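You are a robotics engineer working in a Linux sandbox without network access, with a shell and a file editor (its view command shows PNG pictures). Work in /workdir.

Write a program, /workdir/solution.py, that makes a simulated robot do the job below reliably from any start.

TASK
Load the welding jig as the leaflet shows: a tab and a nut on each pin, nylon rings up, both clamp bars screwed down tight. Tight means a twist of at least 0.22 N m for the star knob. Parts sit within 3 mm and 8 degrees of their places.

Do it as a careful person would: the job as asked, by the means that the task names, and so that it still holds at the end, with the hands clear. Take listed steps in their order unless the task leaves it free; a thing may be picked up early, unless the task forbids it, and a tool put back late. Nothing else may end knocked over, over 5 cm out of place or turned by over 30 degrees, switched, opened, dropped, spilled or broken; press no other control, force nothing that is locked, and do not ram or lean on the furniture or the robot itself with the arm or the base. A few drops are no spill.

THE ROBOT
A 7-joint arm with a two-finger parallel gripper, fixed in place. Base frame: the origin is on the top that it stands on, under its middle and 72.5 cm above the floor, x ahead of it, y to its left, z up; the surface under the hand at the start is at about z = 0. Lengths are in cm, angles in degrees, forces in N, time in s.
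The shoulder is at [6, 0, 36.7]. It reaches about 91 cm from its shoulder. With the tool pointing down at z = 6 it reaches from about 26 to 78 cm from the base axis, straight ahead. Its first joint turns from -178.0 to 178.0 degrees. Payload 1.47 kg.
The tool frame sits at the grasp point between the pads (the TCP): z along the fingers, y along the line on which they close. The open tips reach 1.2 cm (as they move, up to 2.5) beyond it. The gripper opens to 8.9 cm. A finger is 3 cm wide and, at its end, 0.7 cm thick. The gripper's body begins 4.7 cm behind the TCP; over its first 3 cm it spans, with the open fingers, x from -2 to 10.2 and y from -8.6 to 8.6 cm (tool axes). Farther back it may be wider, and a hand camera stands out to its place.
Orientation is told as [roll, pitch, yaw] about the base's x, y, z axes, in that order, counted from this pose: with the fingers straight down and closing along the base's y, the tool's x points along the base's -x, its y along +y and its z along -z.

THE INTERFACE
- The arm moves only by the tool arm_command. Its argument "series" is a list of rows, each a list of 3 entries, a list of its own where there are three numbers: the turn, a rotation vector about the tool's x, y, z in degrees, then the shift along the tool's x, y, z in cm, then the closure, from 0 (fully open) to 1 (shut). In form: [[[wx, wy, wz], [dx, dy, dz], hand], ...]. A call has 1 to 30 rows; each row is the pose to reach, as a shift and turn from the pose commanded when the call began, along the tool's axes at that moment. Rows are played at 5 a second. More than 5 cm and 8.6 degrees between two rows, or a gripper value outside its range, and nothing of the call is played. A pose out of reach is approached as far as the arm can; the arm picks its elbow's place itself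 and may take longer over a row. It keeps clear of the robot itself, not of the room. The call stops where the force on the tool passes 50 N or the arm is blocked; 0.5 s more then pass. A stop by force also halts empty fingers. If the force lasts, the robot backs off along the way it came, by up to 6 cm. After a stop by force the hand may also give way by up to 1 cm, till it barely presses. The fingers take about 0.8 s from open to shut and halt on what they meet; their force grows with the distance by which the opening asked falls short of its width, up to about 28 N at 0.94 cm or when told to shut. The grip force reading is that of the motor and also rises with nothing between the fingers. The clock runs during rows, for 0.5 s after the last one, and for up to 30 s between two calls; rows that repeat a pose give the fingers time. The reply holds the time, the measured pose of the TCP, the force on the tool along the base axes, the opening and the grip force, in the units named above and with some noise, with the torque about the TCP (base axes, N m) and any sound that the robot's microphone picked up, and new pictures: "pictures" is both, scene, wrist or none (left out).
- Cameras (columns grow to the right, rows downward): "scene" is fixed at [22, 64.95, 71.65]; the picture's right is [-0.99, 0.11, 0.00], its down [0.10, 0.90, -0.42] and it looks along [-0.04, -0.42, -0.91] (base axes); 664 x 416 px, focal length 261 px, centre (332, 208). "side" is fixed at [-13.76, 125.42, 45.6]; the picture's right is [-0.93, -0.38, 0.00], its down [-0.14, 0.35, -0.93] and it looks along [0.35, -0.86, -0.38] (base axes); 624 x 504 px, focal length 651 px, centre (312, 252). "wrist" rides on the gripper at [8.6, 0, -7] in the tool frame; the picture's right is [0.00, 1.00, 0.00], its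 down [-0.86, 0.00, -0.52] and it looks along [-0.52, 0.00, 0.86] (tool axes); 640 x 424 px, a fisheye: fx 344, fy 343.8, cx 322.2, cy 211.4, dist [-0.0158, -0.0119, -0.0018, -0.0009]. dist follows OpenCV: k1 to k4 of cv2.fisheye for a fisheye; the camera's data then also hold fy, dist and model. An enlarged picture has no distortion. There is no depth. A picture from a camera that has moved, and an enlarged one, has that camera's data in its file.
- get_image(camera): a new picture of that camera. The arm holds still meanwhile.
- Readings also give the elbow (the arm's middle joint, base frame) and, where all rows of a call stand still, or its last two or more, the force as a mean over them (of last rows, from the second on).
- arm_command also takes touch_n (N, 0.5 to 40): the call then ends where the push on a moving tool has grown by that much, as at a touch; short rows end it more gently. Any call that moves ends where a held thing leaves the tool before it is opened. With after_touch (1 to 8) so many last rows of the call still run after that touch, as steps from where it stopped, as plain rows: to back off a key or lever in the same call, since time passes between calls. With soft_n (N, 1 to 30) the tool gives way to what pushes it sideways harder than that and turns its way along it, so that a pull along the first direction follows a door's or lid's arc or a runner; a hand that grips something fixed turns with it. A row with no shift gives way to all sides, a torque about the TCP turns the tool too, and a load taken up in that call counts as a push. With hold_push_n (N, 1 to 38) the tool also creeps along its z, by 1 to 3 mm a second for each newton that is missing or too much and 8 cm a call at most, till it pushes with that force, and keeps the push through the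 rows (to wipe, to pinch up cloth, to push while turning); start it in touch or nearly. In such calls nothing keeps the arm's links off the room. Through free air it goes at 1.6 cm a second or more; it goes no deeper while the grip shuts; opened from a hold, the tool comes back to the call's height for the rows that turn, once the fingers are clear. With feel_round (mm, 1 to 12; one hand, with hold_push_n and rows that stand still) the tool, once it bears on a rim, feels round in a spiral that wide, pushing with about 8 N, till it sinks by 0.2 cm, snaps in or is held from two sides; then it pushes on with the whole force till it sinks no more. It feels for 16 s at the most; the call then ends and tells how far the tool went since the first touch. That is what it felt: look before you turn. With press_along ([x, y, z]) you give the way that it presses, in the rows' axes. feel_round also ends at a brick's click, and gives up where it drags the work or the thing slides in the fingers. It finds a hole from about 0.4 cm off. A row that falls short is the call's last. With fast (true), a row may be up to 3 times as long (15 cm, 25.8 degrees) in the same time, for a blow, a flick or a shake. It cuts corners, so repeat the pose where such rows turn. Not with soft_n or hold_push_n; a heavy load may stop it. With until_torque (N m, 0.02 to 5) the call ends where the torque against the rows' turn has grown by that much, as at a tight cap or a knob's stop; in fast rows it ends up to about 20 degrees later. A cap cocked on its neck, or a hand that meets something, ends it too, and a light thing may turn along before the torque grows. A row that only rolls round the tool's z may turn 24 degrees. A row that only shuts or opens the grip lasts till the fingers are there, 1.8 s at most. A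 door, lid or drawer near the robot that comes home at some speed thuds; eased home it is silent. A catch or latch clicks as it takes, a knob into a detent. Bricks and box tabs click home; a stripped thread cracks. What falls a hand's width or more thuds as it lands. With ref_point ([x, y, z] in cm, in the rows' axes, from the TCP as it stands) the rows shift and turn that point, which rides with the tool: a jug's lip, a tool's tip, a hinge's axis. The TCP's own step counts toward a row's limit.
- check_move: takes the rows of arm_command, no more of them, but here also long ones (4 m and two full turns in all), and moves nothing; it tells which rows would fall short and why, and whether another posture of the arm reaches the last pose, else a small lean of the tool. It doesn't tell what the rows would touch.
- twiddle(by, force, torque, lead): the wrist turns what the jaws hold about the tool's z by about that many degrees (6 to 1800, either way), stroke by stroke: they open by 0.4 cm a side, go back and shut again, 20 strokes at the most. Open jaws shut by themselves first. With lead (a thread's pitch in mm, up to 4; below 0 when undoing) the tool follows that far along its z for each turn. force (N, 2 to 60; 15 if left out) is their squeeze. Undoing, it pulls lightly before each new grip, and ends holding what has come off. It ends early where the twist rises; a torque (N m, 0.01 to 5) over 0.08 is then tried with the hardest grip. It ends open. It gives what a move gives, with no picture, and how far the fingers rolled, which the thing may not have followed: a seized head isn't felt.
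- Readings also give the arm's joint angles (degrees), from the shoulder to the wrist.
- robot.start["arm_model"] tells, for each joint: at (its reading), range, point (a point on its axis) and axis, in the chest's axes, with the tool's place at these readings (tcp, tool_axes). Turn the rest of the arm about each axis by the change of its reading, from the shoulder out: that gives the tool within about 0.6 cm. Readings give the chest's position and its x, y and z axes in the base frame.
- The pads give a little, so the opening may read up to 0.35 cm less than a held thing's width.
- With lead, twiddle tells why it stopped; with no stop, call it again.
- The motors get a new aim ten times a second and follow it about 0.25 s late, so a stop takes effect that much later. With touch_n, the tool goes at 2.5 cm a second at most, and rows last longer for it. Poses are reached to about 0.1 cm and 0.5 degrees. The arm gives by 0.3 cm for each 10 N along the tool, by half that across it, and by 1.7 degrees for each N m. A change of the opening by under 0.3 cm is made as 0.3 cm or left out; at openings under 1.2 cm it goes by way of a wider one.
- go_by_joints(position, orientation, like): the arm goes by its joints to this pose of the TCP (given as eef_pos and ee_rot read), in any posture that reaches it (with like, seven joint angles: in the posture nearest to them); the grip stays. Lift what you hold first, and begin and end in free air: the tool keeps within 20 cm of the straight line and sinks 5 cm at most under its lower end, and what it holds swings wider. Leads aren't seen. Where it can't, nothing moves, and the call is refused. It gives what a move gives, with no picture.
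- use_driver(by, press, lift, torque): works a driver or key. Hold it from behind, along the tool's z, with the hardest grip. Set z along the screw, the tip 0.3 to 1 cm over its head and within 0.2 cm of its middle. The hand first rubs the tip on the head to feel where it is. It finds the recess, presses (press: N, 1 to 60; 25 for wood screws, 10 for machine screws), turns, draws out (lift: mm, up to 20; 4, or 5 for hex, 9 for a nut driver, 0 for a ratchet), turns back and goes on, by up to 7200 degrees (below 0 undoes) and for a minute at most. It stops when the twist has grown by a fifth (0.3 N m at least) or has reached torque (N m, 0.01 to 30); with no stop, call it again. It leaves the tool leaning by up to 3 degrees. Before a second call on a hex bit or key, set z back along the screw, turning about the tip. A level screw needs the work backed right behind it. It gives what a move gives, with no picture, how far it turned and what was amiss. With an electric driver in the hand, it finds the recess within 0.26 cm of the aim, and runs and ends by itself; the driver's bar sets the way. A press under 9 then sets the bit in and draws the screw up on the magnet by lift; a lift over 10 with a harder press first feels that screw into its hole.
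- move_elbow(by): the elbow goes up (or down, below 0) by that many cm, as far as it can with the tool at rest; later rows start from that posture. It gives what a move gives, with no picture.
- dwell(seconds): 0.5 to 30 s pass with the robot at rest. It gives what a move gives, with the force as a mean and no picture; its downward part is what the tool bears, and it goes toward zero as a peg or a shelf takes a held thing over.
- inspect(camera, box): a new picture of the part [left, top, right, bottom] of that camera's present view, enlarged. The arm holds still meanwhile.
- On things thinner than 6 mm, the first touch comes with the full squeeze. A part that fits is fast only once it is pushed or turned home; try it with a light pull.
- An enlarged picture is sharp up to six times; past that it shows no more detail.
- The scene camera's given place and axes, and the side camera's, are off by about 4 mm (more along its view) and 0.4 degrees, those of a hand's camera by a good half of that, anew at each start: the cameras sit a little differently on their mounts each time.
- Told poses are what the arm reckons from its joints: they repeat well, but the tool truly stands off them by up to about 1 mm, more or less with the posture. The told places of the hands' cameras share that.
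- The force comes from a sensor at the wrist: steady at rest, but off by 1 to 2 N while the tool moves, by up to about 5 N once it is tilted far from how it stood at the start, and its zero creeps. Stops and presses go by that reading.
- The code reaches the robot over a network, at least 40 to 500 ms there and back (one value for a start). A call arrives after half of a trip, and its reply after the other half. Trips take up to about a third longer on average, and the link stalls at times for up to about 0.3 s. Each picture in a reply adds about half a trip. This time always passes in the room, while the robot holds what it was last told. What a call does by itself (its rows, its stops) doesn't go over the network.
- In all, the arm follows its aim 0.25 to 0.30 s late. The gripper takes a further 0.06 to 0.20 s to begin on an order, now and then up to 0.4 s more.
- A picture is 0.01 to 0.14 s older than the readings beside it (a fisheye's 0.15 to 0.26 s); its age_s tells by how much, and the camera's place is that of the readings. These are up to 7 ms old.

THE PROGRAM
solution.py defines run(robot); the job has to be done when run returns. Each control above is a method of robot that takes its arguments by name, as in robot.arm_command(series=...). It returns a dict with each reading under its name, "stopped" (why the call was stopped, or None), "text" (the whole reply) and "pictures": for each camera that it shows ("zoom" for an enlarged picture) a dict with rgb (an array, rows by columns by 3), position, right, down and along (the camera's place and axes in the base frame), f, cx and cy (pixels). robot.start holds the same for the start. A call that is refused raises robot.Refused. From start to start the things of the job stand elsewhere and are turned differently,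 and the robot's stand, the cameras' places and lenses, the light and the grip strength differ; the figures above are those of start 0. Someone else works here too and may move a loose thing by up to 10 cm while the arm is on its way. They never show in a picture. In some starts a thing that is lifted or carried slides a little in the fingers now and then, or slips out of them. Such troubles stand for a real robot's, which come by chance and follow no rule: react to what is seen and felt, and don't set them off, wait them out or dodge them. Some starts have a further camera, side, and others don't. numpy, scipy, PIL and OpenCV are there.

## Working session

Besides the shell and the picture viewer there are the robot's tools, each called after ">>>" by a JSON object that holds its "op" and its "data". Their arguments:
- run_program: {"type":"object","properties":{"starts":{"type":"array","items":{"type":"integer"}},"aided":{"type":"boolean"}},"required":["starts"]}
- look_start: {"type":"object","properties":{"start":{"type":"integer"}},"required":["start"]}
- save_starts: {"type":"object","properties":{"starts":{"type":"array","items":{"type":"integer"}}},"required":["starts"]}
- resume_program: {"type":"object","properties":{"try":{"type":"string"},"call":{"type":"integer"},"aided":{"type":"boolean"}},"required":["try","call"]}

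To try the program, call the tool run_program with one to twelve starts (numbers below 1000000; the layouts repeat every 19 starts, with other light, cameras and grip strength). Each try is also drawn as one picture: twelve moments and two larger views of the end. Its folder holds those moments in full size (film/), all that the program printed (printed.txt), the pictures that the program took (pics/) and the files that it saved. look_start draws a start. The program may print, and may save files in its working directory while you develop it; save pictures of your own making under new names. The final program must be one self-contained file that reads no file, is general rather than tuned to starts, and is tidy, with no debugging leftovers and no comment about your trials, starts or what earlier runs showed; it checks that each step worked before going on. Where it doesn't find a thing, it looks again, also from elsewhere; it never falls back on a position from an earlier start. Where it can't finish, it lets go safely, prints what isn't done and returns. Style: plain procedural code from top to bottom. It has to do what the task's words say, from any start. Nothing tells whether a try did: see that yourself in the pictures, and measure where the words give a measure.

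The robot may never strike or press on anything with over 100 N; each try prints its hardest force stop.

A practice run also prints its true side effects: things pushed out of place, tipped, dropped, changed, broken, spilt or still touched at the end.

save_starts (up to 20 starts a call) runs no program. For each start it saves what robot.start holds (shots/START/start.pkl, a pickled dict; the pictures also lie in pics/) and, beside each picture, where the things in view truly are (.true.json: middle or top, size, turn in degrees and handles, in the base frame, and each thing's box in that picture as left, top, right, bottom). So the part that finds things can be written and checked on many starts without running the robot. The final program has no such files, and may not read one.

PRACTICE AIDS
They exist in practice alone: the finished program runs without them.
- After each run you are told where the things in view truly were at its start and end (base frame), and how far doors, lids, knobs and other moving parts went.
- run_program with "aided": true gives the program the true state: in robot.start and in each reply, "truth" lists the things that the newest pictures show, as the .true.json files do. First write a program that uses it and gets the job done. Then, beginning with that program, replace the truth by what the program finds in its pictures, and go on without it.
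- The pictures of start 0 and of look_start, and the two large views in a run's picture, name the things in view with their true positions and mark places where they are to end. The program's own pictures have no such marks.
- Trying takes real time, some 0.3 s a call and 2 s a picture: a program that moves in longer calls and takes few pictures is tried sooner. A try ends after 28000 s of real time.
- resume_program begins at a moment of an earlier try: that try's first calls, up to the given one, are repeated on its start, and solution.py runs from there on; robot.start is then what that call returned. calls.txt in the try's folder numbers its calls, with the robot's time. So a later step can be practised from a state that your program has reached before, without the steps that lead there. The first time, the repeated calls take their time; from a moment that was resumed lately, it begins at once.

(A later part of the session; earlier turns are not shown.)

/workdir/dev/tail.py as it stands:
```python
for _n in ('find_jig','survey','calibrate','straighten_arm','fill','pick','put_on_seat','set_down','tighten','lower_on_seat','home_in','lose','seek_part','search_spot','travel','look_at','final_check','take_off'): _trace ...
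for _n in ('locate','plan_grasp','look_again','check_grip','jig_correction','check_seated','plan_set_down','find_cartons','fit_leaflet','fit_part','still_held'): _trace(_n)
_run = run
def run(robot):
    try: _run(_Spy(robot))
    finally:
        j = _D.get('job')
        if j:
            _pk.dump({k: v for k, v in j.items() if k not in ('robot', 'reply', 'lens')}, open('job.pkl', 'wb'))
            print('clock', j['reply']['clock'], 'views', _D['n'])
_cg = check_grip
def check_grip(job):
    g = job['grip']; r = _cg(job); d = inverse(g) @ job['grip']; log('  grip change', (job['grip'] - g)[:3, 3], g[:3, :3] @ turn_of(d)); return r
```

```bash
cd /workdir && wc -l src/* && cat dev/build.sh && cat src/10_head* src/15_const* src/20_geom* src/30_shapes*
```

```text
   14 src/10_head.py
   45 src/15_const.py
  105 src/20_geom.py
  165 src/30_shapes.py
  126 src/40_fit.py
  160 src/50_find.py
  125 src/60_arm.py
  212 src/70_move.py
   69 src/75_jig.py
  159 src/78_survey.py
  172 src/80_plan.py
  237 src/85_act.py
   35 src/90_run.py
 1624 total
#!/bin/sh
cd /workdir
if [ "$1" = final ]; then cat src/*.py > solution.py; else cat src/*.py dev/hook.py dev/tail.py $1 > solution.py; fi
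python3 -c "import ast;ast.parse(open('solution.py').read())" && wc -l solution.py
"""Load the welding jig: four tabs, four nuts, two clamp bars, two star knobs.

Lengths are in cm and angles in degrees. A pose is a 4 x 4 matrix in the base
frame. Things are found in pictures of the hand camera, and are located by
fitting the edges of their shapes.
"""
import functools
import itertools

import cv2
import numpy as np
from scipy import ndimage
from scipy.spatial.transform import Rotation

# The jig, in its own frame: x along the row of pins, y toward the fence, z up from the bench.
PINS = (-12.5, -4.5, 4.5, 12.5)
STUDS = (-8.5, 8.5)
STUD_Y, STUD_RADIUS, STUD_TOP = 2.05, 0.385, 5.9
PIN_RADIUS, PIN_TOP = 0.385, 5.0
PAD, PAD_TOP = (1.38, 2.87), 2.8
PLATE, PLATE_TOP = (16.9, -5.45, 5.9), 1.6
FENCE, FENCE_TOP = (15.0, 3.0, 4.17), 3.7
SCREW = (0.48, 1.73)

LEAFLET_SLOPE = 60.0
CARTON_TOP = 10.0
RISER_TOP, BOARD_TOP = 2.0, 0.8
SYMMETRY = {"tab": 180, "nut": 60, "bar": 180, "knob": 60}
HALF_SIZE = {"tab": (2.9, 2.0, 0.3), "nut": (0.95, 0.82, 0.6), "bar": (5.5, 0.9, 0.7), "knob": (1.8, 1.8, 1.35)}
NEEDED = {"tab": 4, "bar": 2, "knob": 2, "nut": 4}
SEAT_HEIGHT = {"tab": 3.1, "nut": 4.0, "bar": 4.1, "knob": 6.85}
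FENCE_GAP = {"tab": 0.06, "nut": 0, "bar": 0.02, "knob": 0}
KNOB_TRAVEL, THREAD_PITCH_MM, TIGHTENING_TORQUE = 0.7, 1.25, 0.4
GRASP_HEIGHT = {"tab": 0, "nut": 0, "bar": 0, "knob": 0.8}
DEPTHS = {"tab": (0.6, 0.18), "nut": (0.45, 0.2), "bar": (0.25, -0.12), "knob": (1.0, 0.5)}
LEANS = {"tab": ((0, 15, -15, 30, -30, 50, -50), (0, 15, -15, 30, -30, 50, -50, 70, -70, 90)),
         "bar": ((0, 8, -8, 16, -16, 25, -25), (0, 30, 60, 90, 120, 150))}
TILTS = (0, 10, -10, 20, -20, 30, -28, -35, -40, 40, 50, 58)
SKEWS = {"tab": (0,), "nut": (0, 15, -15), "bar": (0, 15, -15, 28, -28), "knob": (0,)}
ROLLS = {"tab": (0,), "nut": (0, 8, -8), "bar": (0, 12, -12, 20, -20, 30, -30), "knob": (0, 12, -12, 20, -20)}
OFFSETS = {"tab": (0, 0.8, -0.8, 1.5, -1.5, 2.4, -2.4), "nut": (0, 0.7, -0.7), "bar": (0, 1, -1, 2.5, -2.5, 4, -4), "knob": (0, 0.7, -0.7)}
SET_DOWN_TURNS = [(tilt, 0) for tilt in range(-40, 61, 2)] + [(0, 45), (0, -45)]
REGRASP_COST, HOPELESS_COST = 35, 600
GOOD_FIT, FAIR_FIT = 0.5, 0.4
LIFT = 4.0
FISHEYE_RIM = 335
SAFE_HEIGHT = 33.0

# The robot.
SHOULDER = np.array([6.0, 0.0, 36.7])
WRIST_LENGTH = 24.7
FOREARM_RADIUS = 6.5
EASY_FOLD = 166
JOINT_RESERVE = np.array([6, 3, 5, 0.5, 8, 5, 12])
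TOOL_DOWN = np.diag([-1.0, 1.0, -1.0])
FULL_OPENING = 8.92
TRAVEL_MARGIN = 1.0


# ---------------------------------------------------------------- geometry

def pose(position=(0, 0, 0), turn=(0, 0, 0)):
    """Pose from a position and a rotation vector."""
    T = np.eye(4)
    T[:3, :3] = Rotation.from_rotvec(np.array(turn, float), degrees=True).as_matrix()
    T[:3, 3] = position
    return T


def flat(x, y, z=0.0, yaw=0.0):
    return pose((x, y, z), (0, 0, yaw))


def inverse(T):
    return np.linalg.inv(T)


def apply(T, points):
    return np.asarray(points, float) @ T[:3, :3].T + T[:3, 3]


def turn_of(T):
    return Rotation.from_matrix(T[:3, :3]).as_rotvec(degrees=True)


def bearing(vector):
    return np.degrees(np.arctan2(vector[1], vector[0]))


def heading(angle):
    return np.array([np.cos(np.radians(angle)), np.sin(np.radians(angle)), 0.0])


def wrap(angle):
    return (angle + 180) % 360 - 180


def norm(vector):
    return np.linalg.norm(vector, axis=-1)


def unit(vector):
    return vector / (norm(vector)[..., None] + 1e-12)


def raised(T, height):
    return flat(0, 0, height) @ T


def lean_of(T):
    """Angle between the z axis of a pose and the vertical."""
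    return np.degrees(np.arccos(np.clip(T[2, 2], -1, 1)))


def hand_pose(position, azimuth, tilt=0.0, roll=0.0):
    """Fingers down with the camera toward azimuth; a tilt swings the tips toward the camera's side, a roll across."""
    return flat(*position, azimuth) @ pose(turn=(180 + roll, 0, 0)) @ pose(turn=(0, tilt, 0))


# ---------------------------------------------------------------- cameras

def make_view(picture):
    """A picture with its camera: pose T (x right, y down, z along) and lens."""
    T = np.eye(4)
    axes = np.column_stack([picture["right"], picture["down"], picture["along"]])
    T[:3, :3] = Rotation.from_matrix(axes).as_matrix()
    T[:3, 3] = picture["position"]
    return {"rgb": picture["rgb"], "T": T, "told": T, "blocks": [],
            "f": np.array([picture["f"], picture.get("fy", picture["f"])]),
            "centre": np.array([picture["cx"], picture["cy"]]) - 0.5,
            "dist": picture["dist"] if picture.get("model") == "fisheye" else None}


def project(view, points):
    local = (np.asarray(points, float) - view["T"][:3, 3]) @ view["T"][:3, :3]
    xy, z = local[..., :2], local[..., 2:]
    if view["dist"] is None:
        return view["centre"] + view["f"] * xy / np.maximum(z, 1e-3)
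    radius = norm(xy)[..., None] + 1e-9
    angle = np.minimum(np.arctan2(radius, z), 1.35)
    angle = angle * (1 + sum(k * angle ** (2 * i + 2) for i, k in enumerate(view["dist"])))
    return view["centre"] + view["f"] * xy * angle / radius


def in_picture(view, pixels, margin=3):
    height, width = view["rgb"].shape[:2]
    inside = ((pixels >= margin) & (pixels <= np.array([width, height]) - 1 - margin)).all(-1)
    if view["dist"] is not None:
        inside &= norm(pixels - view["centre"]) < FISHEYE_RIM
    return inside


def sample(image, pixels):
    """Values of an image at an array of pixel positions."""
    rows = np.asarray(pixels, np.float32).reshape(-1, 2)
    padded = np.resize(rows, (-(-len(rows) // 512), 512, 2))
    values = cv2.remap(image, padded, None, cv2.INTER_LINEAR, borderMode=cv2.BORDER_REPLICATE)
    return values.reshape(-1, *image.shape[2:])[:len(rows)].reshape(*pixels.shape[:-1], *image.shape[2:])


def pixels_per_cm(view, point):
    return view["f"][0] / norm(point - view["T"][:3, 3])


# ---------------------------------------------------------------- shapes
# A shape holds edge points with their tangents, upright round rods (x, y, radius,
# bottom, top), whose outline depends on the view, and convex solids that hide things.

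def polygon(radius, corners, x=0.0, y=0.0):
    angles = np.radians(np.arange(corners) * 360 / corners)
    return np.column_stack([x + radius * np.cos(angles), y + radius * np.sin(angles)])


def rectangle(x0, x1, y0, y1):
    return np.array([(x0, y0), (x1, y0), (x1, y1), (x0, y1)], float)


def hull_of(points):
    """The convex outline round points, seen from above."""
    return cv2.convexHull(np.array(points, np.float32)[:, :2].copy())[:, 0].astype(float)


def solid(outline, bottom, top):
    """Planes (normal, offset) of an upright convex prism."""
    along = unit(np.roll(outline, -1, 0) - outline)
    normals = np.column_stack([along[:, 1], -along[:, 0]])
    walls = np.column_stack([normals, np.zeros(len(outline)), (normals * outline).sum(1)])
    return np.vstack([walls, (0, 0, 1, top), (0, 0, -1, -bottom)])


def moved_solid(T, planes):
    normals = planes[:, :3] @ T[:3, :3].T
    return np.column_stack([normals, planes[:, 3] + normals @ T[:3, 3]])


def line(start, end, step):
    start, end = np.array(start, float), np.array(end, float)
    count = max(1, round(norm(end - start) / step))
    points = start + (np.arange(count)[:, None] + 0.5) / count * (end - start)
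    return np.hstack([points, np.tile(unit(end - start), (count, 1))])


def loop(outline, z, step):
    return np.vstack([line((*a, z), (*b, z), step) for a, b in zip(outline, np.roll(outline, -1, 0))])


def circle(radius, z, count, x=0.0, y=0.0):
    return loop(polygon(radius / np.cos(np.pi / count), count, x, y), z, np.inf)


def prism_edges(outline, bottom, top, step):
    uprights = [line((*corner, bottom), (*corner, top), step) for corner in outline]
    return np.vstack([loop(outline, bottom, step), loop(outline, top, step)] + uprights)


def make_shape(edges, solids, rods=()):
    return {"edges": np.vstack(edges), "solids": list(solids), "rods": list(rods)}


def jig_shape():
    plate = rectangle(-PLATE[0], PLATE[0], PLATE[1], PLATE[2])
    fence = rectangle(-FENCE[0], FENCE[0], FENCE[1], FENCE[2])
    edges = [loop(plate, PLATE_TOP, 0.5), line((-FENCE[0], FENCE[2], FENCE_TOP), (FENCE[0], FENCE[2], FENCE_TOP), 1.0)]
    solids = [solid(plate, 0, PLATE_TOP), solid(fence, PLATE_TOP, FENCE_TOP)]
    rods = []
    for x in (1 - PLATE[0], PLATE[0] - 1):
        edges += [circle(SCREW[0], SCREW[1], 12, x, y) for y in (PLATE[1] + 1, PLATE[2] - 1)]
    for x in PINS:
        pad = rectangle(x - PAD[0], x + PAD[0], -PAD[1], PAD[1])
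        edges.append(prism_edges(pad, PLATE_TOP, PAD_TOP, 0.35))
        solids += [solid(pad, PLATE_TOP, PAD_TOP), solid(polygon(PIN_RADIUS, 8, x), PAD_TOP, PIN_TOP)]
        rods.append((x, 0, PIN_RADIUS, PAD_TOP + 0.8, PIN_TOP - 0.5))
    for x in STUDS:
        solids.append(solid(polygon(STUD_RADIUS, 8, x, STUD_Y), PLATE_TOP, STUD_TOP))
        rods.append((x, STUD_Y, STUD_RADIUS, PLATE_TOP + 0.3, STUD_TOP - 0.3))
    return make_shape(edges, solids, rods)


def jig_outline():
    """All edges of the jig, closely spaced, also those that are too faint to fit."""
    boxes = [(rectangle(-PLATE[0], PLATE[0], PLATE[1], PLATE[2]), 0, PLATE_TOP),
             (rectangle(-FENCE[0], FENCE[0], FENCE[1], FENCE[2]), PLATE_TOP, FENCE_TOP)]
    boxes += [(rectangle(x - PAD[0], x + PAD[0], -PAD[1], PAD[1]), PLATE_TOP, PAD_TOP) for x in PINS]
    tips = [circle(PIN_RADIUS, PIN_TOP - 0.2, 16, x) for x in PINS] + [circle(STUD_RADIUS, STUD_TOP, 16, x, STUD_Y) for x in STUDS]
    return make_shape([JIG["edges"]] + tips + [prism_edges(*box, 0.1) for box in boxes], JIG["solids"], JIG["rods"])


def tab_shape():
    outline = rectangle(-2.9, 2.9, -2.0, 2.0)
    edges = [prism_edges(outline, -0.3, 0.3, 0.2), circle(0.6, 0.3, 24), circle(0.6, -0.3, 24)]
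    return make_shape(edges, [solid(outline, -0.3, 0.3)])


def nut_shape():
    """Corners along x, the nylon ring on top."""
    hexagon = polygon(0.95, 6)
    edges = [prism_edges(hexagon, -0.51, 0.085, 0.12), circle(0.745, 0.6, 36), circle(0.575, 0.6, 36),
             circle(0.445, 0.52, 16), circle(0.45, -0.6, 24)]
    solids = [solid(hexagon, -0.51, 0.085), solid(polygon(0.745, 18), 0, 0.52)]
    return make_shape(edges, solids, [(0, 0, 0.745, 0.35, 0.6)])


def bar_shape():
    outline = rectangle(-5.5, 5.5, -0.9, 0.9)
    edges = [prism_edges(outline, -0.7, 0.7, 0.2), circle(0.47, 0.7, 28), circle(0.47, -0.7, 28)]
    return make_shape(edges, [solid(outline, -0.7, 0.7)])


def knob_shape():
    """A star with six lobes on a round hub."""
    star = polygon(1, 72) * (1.66 + 0.14 * np.cos(np.radians(np.arange(72) * 30))[:, None])
    edges = [loop(star, 0.28, np.inf), loop(0.98 * star, 1.315, np.inf), circle(0.885, -1.335, 24)]
    solids = [solid(polygon(1.8, 6), 0.28, 1.315), solid(polygon(0.885, 12), -1.35, 0.3)]
    return make_shape(edges, solids, [(0, 0, 0.885, -1.35, 0.28)])


def leaflet_shape():
    """The sloping sheet with its printed frames; the origin is the middle of its foot."""
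    lines = [(-21, 0, 21, 0), (-21, 30.4, 21, 30.4), (-21, 0, -21, 30.4), (21, 0, 21, 30.4),
             (-20, 0.9, 20, 0.9), (-20, 14.1, 20, 14.1), (-20, 27.3, 20, 27.3), (-10.1, 1, -10.1, 27),
             (0, 14, 0, 27), (10.1, 14, 10.1, 27), (5.05, 1, 5.05, 14), (-20.2, 1, -20.2, 27), (20.2, 1, 20.2, 27)]
    up = np.array([0, np.cos(np.radians(LEAFLET_SLOPE)), np.sin(np.radians(LEAFLET_SLOPE))])
    edges = [line((x0, 0, 0) + h0 * up, (x1, 0, 0) + h1 * up, 1.0) for x0, h0, x1, h1 in lines]
    return make_shape(edges, [np.vstack([solid(rectangle(-21, 21, 0, 19.5), 0, 26.5), (0, -up[2], up[1], 0)])])


def board_shape():
    """The board with a riser under each tab; x runs along the tabs."""
    boxes = [(rectangle(-8.8, 8.8, -7.5, 7.5), 0, BOARD_TOP)]
    boxes += [(rectangle(x - 2.4, x + 2.4, y - 1.2, y + 1.2), BOARD_TOP, RISER_TOP) for x in (-4.6, 4.6) for y in (-4, 4)]
    return make_shape([prism_edges(*box, 0.1) for box in boxes], [solid(*box) for box in boxes])


def finger_reach(width):
    """How far the fingertips stand beyond the TCP at this opening."""
    return -3.0 + np.sqrt(5.5 ** 2 - (width / 2 - 0.9) ** 2)


def finger_solids(tool, width):
    """The fingers and their links, drawn generously, as things that hide the view."""
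    tip, inner = finger_reach(width), width / 2 - 0.02
    pieces = [(1.7, inner, inner + 0.9, tip - 5.5, tip + 0.2), (1.5, inner + 0.3, inner + 1.6, tip - 5.5, tip - 1.0),
              (1.8, inner + 0.1, inner + 3.0, tip - 7.0, tip - 3.4), (1.4, inner + 0.1, inner + 6.0, tip - 9.0, tip - 4.6)]
    return [moved_solid(tool, solid(rectangle(-half, half, *sorted((side * near, side * far))), back, front))
            for half, near, far, back, front in pieces for side in (-1, 1)]


def hidden(points, eye, solids, slack=0.04):
    """Which points lie behind one of the solids, seen from the eye."""
    rays = eye - points
    result = np.zeros(len(points), bool)
    for planes in solids:
        rate = rays @ planes[:, :3].T + 1e-12
        meet = (planes[:, 3] - slack - points @ planes[:, :3].T) / rate
        result |= np.where(rate < 0, meet, 0).max(1).clip(0) < np.where(rate > 0, meet, 1).min(1).clip(None, 1)
    return result


JIG = jig_shape()
JIG_OUTLINE = jig_outline()
LEAFLET = leaflet_shape()
BOARD = board_shape()
SHAPES = {"tab": tab_shape(), "nut": nut_shape(), "bar": bar_shape(), "knob": knob_shape()}
RESTS = {"tab": [pose((0, 0, 0.3))],
         "nut": [pose((0, 0, 0.6)), pose((0, 0, 0.6), (180, 0, 0)), pose((0, 0, 0.82), (90, 0, 0))],
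         "bar": [pose((0, 0, 0.7)), pose((0, 0, 0.9), (90, 0, 0))],
         "knob": [pose((0, 0, 1.35)), pose((0, 0, 1.35), (180, 0, 0)), pose((0, 0, 1.43), (60, 0, 0))]}
```

```bash
cd /workdir && cat src/40_fit* src/50_find*
```

```text
# ---------------------------------------------------------------- fitting shapes to pictures

def seen_edges(view, shape, T):
    """The edge points (with tangents, in the shape's frame) that the view should show."""
    eye = apply(inverse(T), view["T"][:3, 3])
    edges = [shape["edges"]]
    for x, y, radius, bottom, top in shape["rods"]:
        toward = eye[:2] - (x, y)
        spread = np.degrees(np.arccos(min(1.0, radius / (norm(toward) + 1e-9))))
        for side in (-spread, spread):
            foot = (x, y) + radius * heading(bearing(toward) + side)[:2]
            edges.append(line((*foot, bottom), (*foot, top), 0.2))
    edges = np.vstack(edges)
    edges = edges[~hidden(edges[:, :3], eye, shape["solids"])]
    points = apply(T, edges[:, :3])
    return edges[in_picture(view, project(view, points)) & ~hidden(points, view["T"][:3, 3], view["blocks"])]


def outline_in(view, edges, T):
    """Pixel positions and pixel normals of edge points."""
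    pixels = project(view, apply(T, edges[:, :3]))
    along = unit(project(view, apply(T, edges[:, :3] + 0.01 * edges[:, 3:])) - pixels)
    return pixels, np.column_stack([-along[:, 1], along[:, 0]])


def edge_field(view, blur=0.0):
    """Per pixel, how clear an edge is there (0 to 1), as a vector at twice the angle of its normal."""
    if "gradient" not in view:
        image = cv2.GaussianBlur(np.sqrt(view["rgb"].astype(np.float32) + 6), (0, 0), 1.2)
        gx, gy = cv2.Sobel(image, -1, 1, 0) / 8, cv2.Sobel(image, -1, 0, 1) / 8
        view["gradient"] = np.dstack([(gx * gx - gy * gy).sum(2), 2 * (gx * gy).sum(2)])
        power = (gx * gx + gy * gy).sum(2)
        grain = np.median(power[view.get("valid", ...)])
        view["field"] = view["gradient"] / (power + max(6 * grain, 0.003))[..., None]
    return cv2.GaussianBlur(view["field"], (0, 0), blur) if blur else view["field"]


def doubled(normals):
    return np.stack([normals[..., 0] ** 2 - normals[..., 1] ** 2, 2 * normals[..., 0] * normals[..., 1]], -1)


def match_edges(view, shape, T, reach):
    """For each visible edge point: the picture's edge within reach pixels across it, and how clear it is."""
    edges = seen_edges(view, shape, T)
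    if len(edges) < 8:
        return edges[:0], np.zeros((0, 2)), np.zeros((0, 2)), np.zeros(0)
    pixels, normals = outline_in(view, edges, T)
    steps = np.arange(-np.ceil(reach) - 1, np.ceil(reach) + 2)
    across = pixels[:, None] + steps[:, None] * normals[:, None]
    clear = (sample(edge_field(view), across) * doubled(normals)[:, None]).sum(2)
    power = np.sqrt((sample(view["gradient"], across) * doubled(normals)[:, None]).sum(2).clip(0))
    peak = (power[:, 1:-1] >= power[:, :-2]) & (power[:, 1:-1] > power[:, 2:])
    worth = peak * clear[:, 1:-1] * power[:, 1:-1] ** 0.3 * np.exp(-(steps[1:-1] / reach) ** 2)
    row, best = np.arange(len(edges)), worth.argmax(1) + 1
    before, at, after = power[row, best - 1], power[row, best], power[row, best + 1]
    offset = steps[best] + np.clip(0.5 * (before - after) / (before - 2 * at + after - 1e-9), -0.5, 0.5)
    return edges, pixels + offset[:, None] * normals, normals, clear[row, best].clip(0) * (worth.max(1) > 0)


def solve(misses, weights, values, spread, scale):
    """Robust least squares of misses(values), with values held near zero by their spread."""
    free = np.flatnonzero(spread)
    base = misses(values)
    slope = np.column_stack([(misses(values + 1e-3 * np.eye(len(values))[i]) - base) / 1e-3 for i in free])
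    stiffness = 1 / np.asarray(spread, float)[free] ** 2
    step = np.zeros(len(free))
    for _ in range(5):
        trust = weights / (1 + ((base + slope @ step) / scale) ** 2) ** 2 / 4
        step = np.linalg.solve(slope.T @ (trust[:, None] * slope) + np.diag(stiffness),
                               -slope.T @ (trust * base) - stiffness * values[free])
    values = values.copy()
    values[free] += step
    return values


def nudged(T, values, axes):
    """The pose shifted along and turned about the given axes, at its own origin."""
    result = pose(turn=axes @ values[3:]) @ T
    result[:3, 3] = T[:3, 3] + axes @ values[:3]
    return result


def edge_misses(matches, T):
    """By how many pixels each matched edge point of a shape at this pose misses its edge in the picture."""
    return np.concatenate([((project(view, apply(T, edges[:, :3])) - found) * normals).sum(1)
                           for view, edges, found, normals, _ in matches])


def fit(views, shape, start, spread, reach, axes=np.eye(3)):
    """Refine a pose that is right to about reach cm. Returns it with the share of edges that agree."""
    scale = np.mean([pixels_per_cm(view, start[:3, 3]) for view in views])
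    values = np.zeros(6)
    for share in (1, 0.7, 0.5, 0.35, 0.25, 0.15, 0.1):
        pixels = max(3.0, share * reach * scale)
        matches = [(view, *match_edges(view, shape, nudged(start, values, axes), pixels)) for view in views]
        clear = np.concatenate([match[4] for match in matches])
        if not len(clear):
            return start, 0.0
        values = solve(lambda v: edge_misses(matches, nudged(start, v, axes)), clear, values, spread, 0.7 * pixels)
    T = nudged(start, values, axes)
    close = np.exp(-(edge_misses(matches, T) / max(1.5, 0.05 * scale)) ** 2)
    return T, float((clear * close).sum() / max(len(clear), 40 * len(views)))


def search(view, shape, starts, shifts, blur, keep=3):
    """The best few of the poses that come from shifting each start by each shift (blur in cm)."""
    field = edge_field(view, max(1.0, blur * pixels_per_cm(view, starts[0][:3, 3])))
    ranked = []
    for T in starts:
        edges = seen_edges(view, shape, T)
        if len(edges) < 8:
            continue
        edges = edges[::-(-len(edges) // 150)]
        normals = outline_in(view, edges, T)[1]
        pixels = project(view, apply(T, edges[:, :3]) + shifts[:, None])
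        score = ((sample(field, pixels) * doubled(normals)).sum(2) * in_picture(view, pixels)).mean(1)
        ranked.append((score.max(), pose(shifts[score.argmax()]) @ T))
    return [T for _, T in sorted(ranked, key=lambda entry: -entry[0])[:keep]]


def grid(first, second, extent, step):
    """Shifts on a square grid spanned by two directions."""
    ticks = np.arange(-round(extent / step), round(extent / step) + 1) * step
    return (ticks[:, None, None] * np.asarray(first) + ticks[:, None] * np.asarray(second)).reshape(-1, 3)


# ---------------------------------------------------------------- finding things

def plan_view(view, centre, extent, cell, z):
    """The picture redrawn from above on the level z: colours, where they are valid, and the points."""
    ticks = np.arange(-extent, extent + cell / 2, cell)
    points = np.stack(np.broadcast_arrays(centre[0] + ticks, centre[1] + ticks[:, None], z), -1)
    pixels = project(view, points)
    ahead = (points - view["T"][:3, 3]) @ view["T"][:3, 2] > 0
    return sample(view["rgb"].astype(np.float32), pixels) + 4, in_picture(view, pixels) & ahead, points


def warmth_of(colour):
    return (colour[..., 0] - colour[..., 2]) / colour.sum(-1)


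def is_red(colour):
    return colour @ (1, -2, 1) > 0.09 * colour.sum(-1)


def spot_jig(view):
    """Rough pose of the jig from its four copper pads on a grey plate, and how clear that pattern is."""
    cell = 0.5
    colour, valid, points = plan_view(view, (25, 0), 70, cell, PAD_TOP)
    warmth = cv2.blur(warmth_of(colour), (3, 3))
    on_pad, between = np.where(valid, warmth, -1), np.where(valid, warmth, 1)
    best = (-1, None)
    for yaw in range(0, 180, 3):
        def shifted(image, x, y):
            return np.roll(image, -np.round(apply(flat(0, 0, 0, yaw), (x, y, 0))[1::-1] / cell).astype(int), (0, 1))

        pads = [np.maximum(shifted(on_pad, x, -1.5), shifted(on_pad, x, 1.5)) for x in PINS]
        middles = sum(shifted(on_pad, x, y) for x in PINS for y in (-2, 2)) / 8
        gaps = [shifted(between, x, 0) for x in (-15.5, -8.5, -1, 1, 8.5, 15.5)]
        score = 0.7 * np.min(pads, 0) + 0.3 * middles - np.max(gaps, 0)
        if score.max() > best[0]:
            best = (score.max(), flat(*points.reshape(-1, 3)[score.argmax(), :2], 0, yaw))
    return best


def response(field, offsets, tangents):
    """How well edge points at these pixel offsets, with these tangents, agree with an edge field at each pixel."""
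    spots = np.round(offsets).astype(int)
    half = np.abs(spots).max()
    kernel = np.zeros((2 * half + 1, 2 * half + 1, 2), np.float32)
    np.add.at(kernel, (spots[:, 1] + half, spots[:, 0] + half), -doubled(tangents) / len(spots))
    return sum(cv2.filter2D(field[..., i], -1, kernel[..., i], borderType=cv2.BORDER_CONSTANT) for i in (0, 1))


def yaw_span(kind, rest):
    """The turn after which a part that lies in this way looks the same again."""
    return SYMMETRY[kind] if SYMMETRY[kind] == 180 or abs(rest[2, 2]) > 0.9 else 360


def likely_places(view, kind, rest, centre, extent):
    """Poses at which the outline of a part, lying in this way, stands out in the picture: (score, pose)."""
    shape, cell, top = SHAPES[kind], 0.15, rest[2, 3] + 0.8 * HALF_SIZE[kind][2]
    colour, valid, points = plan_view(view, centre, extent, cell, top)
    field = edge_field({"rgb": colour, "valid": valid}, 1.0) * valid[..., None]
    starts = [flat(0, 0, 0, yaw) @ rest for yaw in np.arange(0, yaw_span(kind, rest), min(15, 22 / HALF_SIZE[kind][0]))]
    best, choice = np.zeros(valid.shape, np.float32), np.zeros(valid.shape, int)
    for index, T in enumerate(starts):
        edges = shape["edges"][~hidden(shape["edges"][:, :3], apply(inverse(T), (0, 0, 300)), shape["solids"])]
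        edges = edges[norm(edges[:, 3:] @ T[:2, :3].T) > 0.7]
        score = response(field, apply(T, edges[:, :3])[:, :2] / cell, unit(edges[:, 3:] @ T[:2, :3].T))
        choice[score > best] = index
        best = np.maximum(best, score)
    peaks = np.argwhere((best == ndimage.maximum_filter(best, int(2.4 * HALF_SIZE[kind][1] / cell))) & (best > 0.25))
    return [(best[i, j], flat(*points[i, j, :2]) @ starts[choice[i, j]]) for i, j in peaks]


def attitudes(kind, any_lean):
    """Turns in which a part may lie: on a level surface, or also leaning on something."""
    if not any_lean:
        leans = [pose(turn=turn_of(rest)) for rest in RESTS[kind]]
    elif SYMMETRY[kind] == 60:
        leans = [pose(turn=(lean, 0, 0)) @ flat(0, 0, 0, spin) for lean in range(0, 181, 20) for spin in (0, 20, 40)]
    else:
        pitches, rolls = LEANS[kind]
        leans = [pose(turn=(0, pitch, 0)) @ pose(turn=(roll, 0, 0)) for pitch in pitches for roll in rolls]
    step = min(20, 24 / HALF_SIZE[kind][0])
    return [flat(0, 0, 0, yaw) @ lean for lean in leans for yaw in np.arange(0, yaw_span(kind, lean), step)]


def likely_poses(views, kind, centre, extent, any_lean):
    """The poses near the centre at which a part's edges stand out in all the views together, the best first."""
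    shape, level, fine = SHAPES[kind], 2.5, 0.05
    cell = 0.15 if kind == "nut" else 0.25
    span = extent + 6
    ticks = np.arange(-extent, extent + cell / 2, cell)
    places = np.stack(np.meshgrid(centre[0] + ticks, centre[1] + ticks, np.arange(0.3, 7.5, 2 * cell)), -1)

    def on_level(view, points):
        eye = view["T"][:3, 3]
        return (eye[:2] + (points - eye)[..., :2] * (eye[2] - level) / (eye[2] - points[..., 2:]) - centre[:2] + span) / cell

    fields, spots = [], []
    for view in views:
        colour, valid, points = plan_view(view, centre, span, fine, level)
        field = edge_field({"rgb": colour, "valid": valid}) * (valid * sample(view["novelty"], project(view, points)))[..., None]
        every = round(cell / fine)
        fields.append(cv2.GaussianBlur(field.astype(np.float32), (0, 0), 0.7 * every)[::every, ::every])
        spots.append(on_level(view, places).astype(np.float32).reshape(len(ticks), -1, 2))
    ranked = []
    for turn in attitudes(kind, any_lean):
        T, score = pose((*centre[:2], level)) @ turn, 0
        for view, field, where in zip(views, fields, spots):
            edges = shape["edges"][~hidden(shape["edges"][:, :3], apply(inverse(T), view["T"][:3, 3]), shape["solids"])]
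            at = on_level(view, apply(T, edges[:, :3]))
            along = unit(on_level(view, apply(T, edges[:, :3] + 0.01 * edges[:, 3:])) - at)
            score = score + cv2.remap(response(field, at - span / cell, along), where, None, cv2.INTER_LINEAR)
        score = score.reshape(places.shape[:3])
        best = score.max(2)
        peaks = np.argwhere(best == ndimage.maximum_filter(best, round(2.5 / cell)))
        for i, j in sorted(peaks, key=lambda peak: -best[tuple(peak)])[:12]:
            ranked.append((best[i, j], pose(places[i, j, score[i, j].argmax()]) @ turn))
    return [T for _, T in sorted(ranked, key=lambda entry: -entry[0])]


def has_colour_of(view, kind, T):
    """Bars are red, knobs are black, tabs and nuts are grey."""
    x, y, z = 0.6 * np.array(HALF_SIZE[kind])
    colour = np.median(sample(view["rgb"], project(view, apply(T, box_points((-x, x), (-y, y), (z, z), 0.4)))), 0) + 4.0
    if kind == "bar" or is_red(colour):
        return kind == "bar" and is_red(colour)
    if kind == "knob":
        return colour.sum() < 0.55 * np.percentile(view["rgb"][::8, ::8].sum(2), 75)
    return kind == "nut" or warmth_of(colour) < 0.23


def fit_part(view, kind, guesses, extent):
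    """The best fit of a resting part within extent of the guessed poses, and its quality."""
    step = max(0.06, extent / 12)
    likely = search(view, SHAPES[kind], guesses, grid((1, 0, 0), (0, 1, 0), extent, step), step, keep=4)
    fits = [fit([view], SHAPES[kind], T, [0.5, 0.5, 0, 0, 0, 8], 2.5 * step) for T in likely]
    return max(fits, key=lambda entry: entry[1], default=(guesses[0], 0.0))


def fit_leaflet(view, jig):
    """The pose of the leaflet that stands behind the jig, and the quality of the fit."""
    starts = [jig @ flat(0, 22, 0, yaw) for yaw in np.arange(-30, 31, 2)]
    likely = search(view, LEAFLET, starts, grid(jig[:3, 0], jig[:3, 1], 13, 0.5), 0.35, keep=4)
    return max((fit([view], LEAFLET, T, [1, 1, 0.2, 0, 0, 3], 0.7) for T in likely), key=lambda entry: entry[1])


def find_cartons(views, jig, tabs):
    """Solids round the large brown patches of the bench, other than the board under the tabs."""
    cell, brown = 0.5, False
    for view in views:
        colour, valid, points = plan_view(view, jig[:3, 3], 70, cell, 0)
        warmth = cv2.blur(warmth_of(colour), (3, 3))
        bench = np.median(warmth[valid & (norm(points - view["T"][:3, 3]) < view["T"][2, 3] + 8)])
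        brown = brown | ndimage.binary_opening(valid & (warmth > bench + 0.08) & ~is_red(colour), np.ones((3, 3)))
    for T in tabs:
        brown &= norm((points - T[:3, 3])[..., :2]) > 7
    brown &= (np.abs(apply(inverse(jig), points)[..., :2]) > (PLATE[0] + 2, PLATE[2] + 2)).any(-1)
    labels, count = ndimage.label(ndimage.binary_closing(brown, np.ones((7, 7))))
    patches = [points[labels == label] for label in range(1, count + 1)]
    return [solid(hull_of(patch), 0, CARTON_TOP) for patch in patches if len(patch) * cell ** 2 > 90]
```

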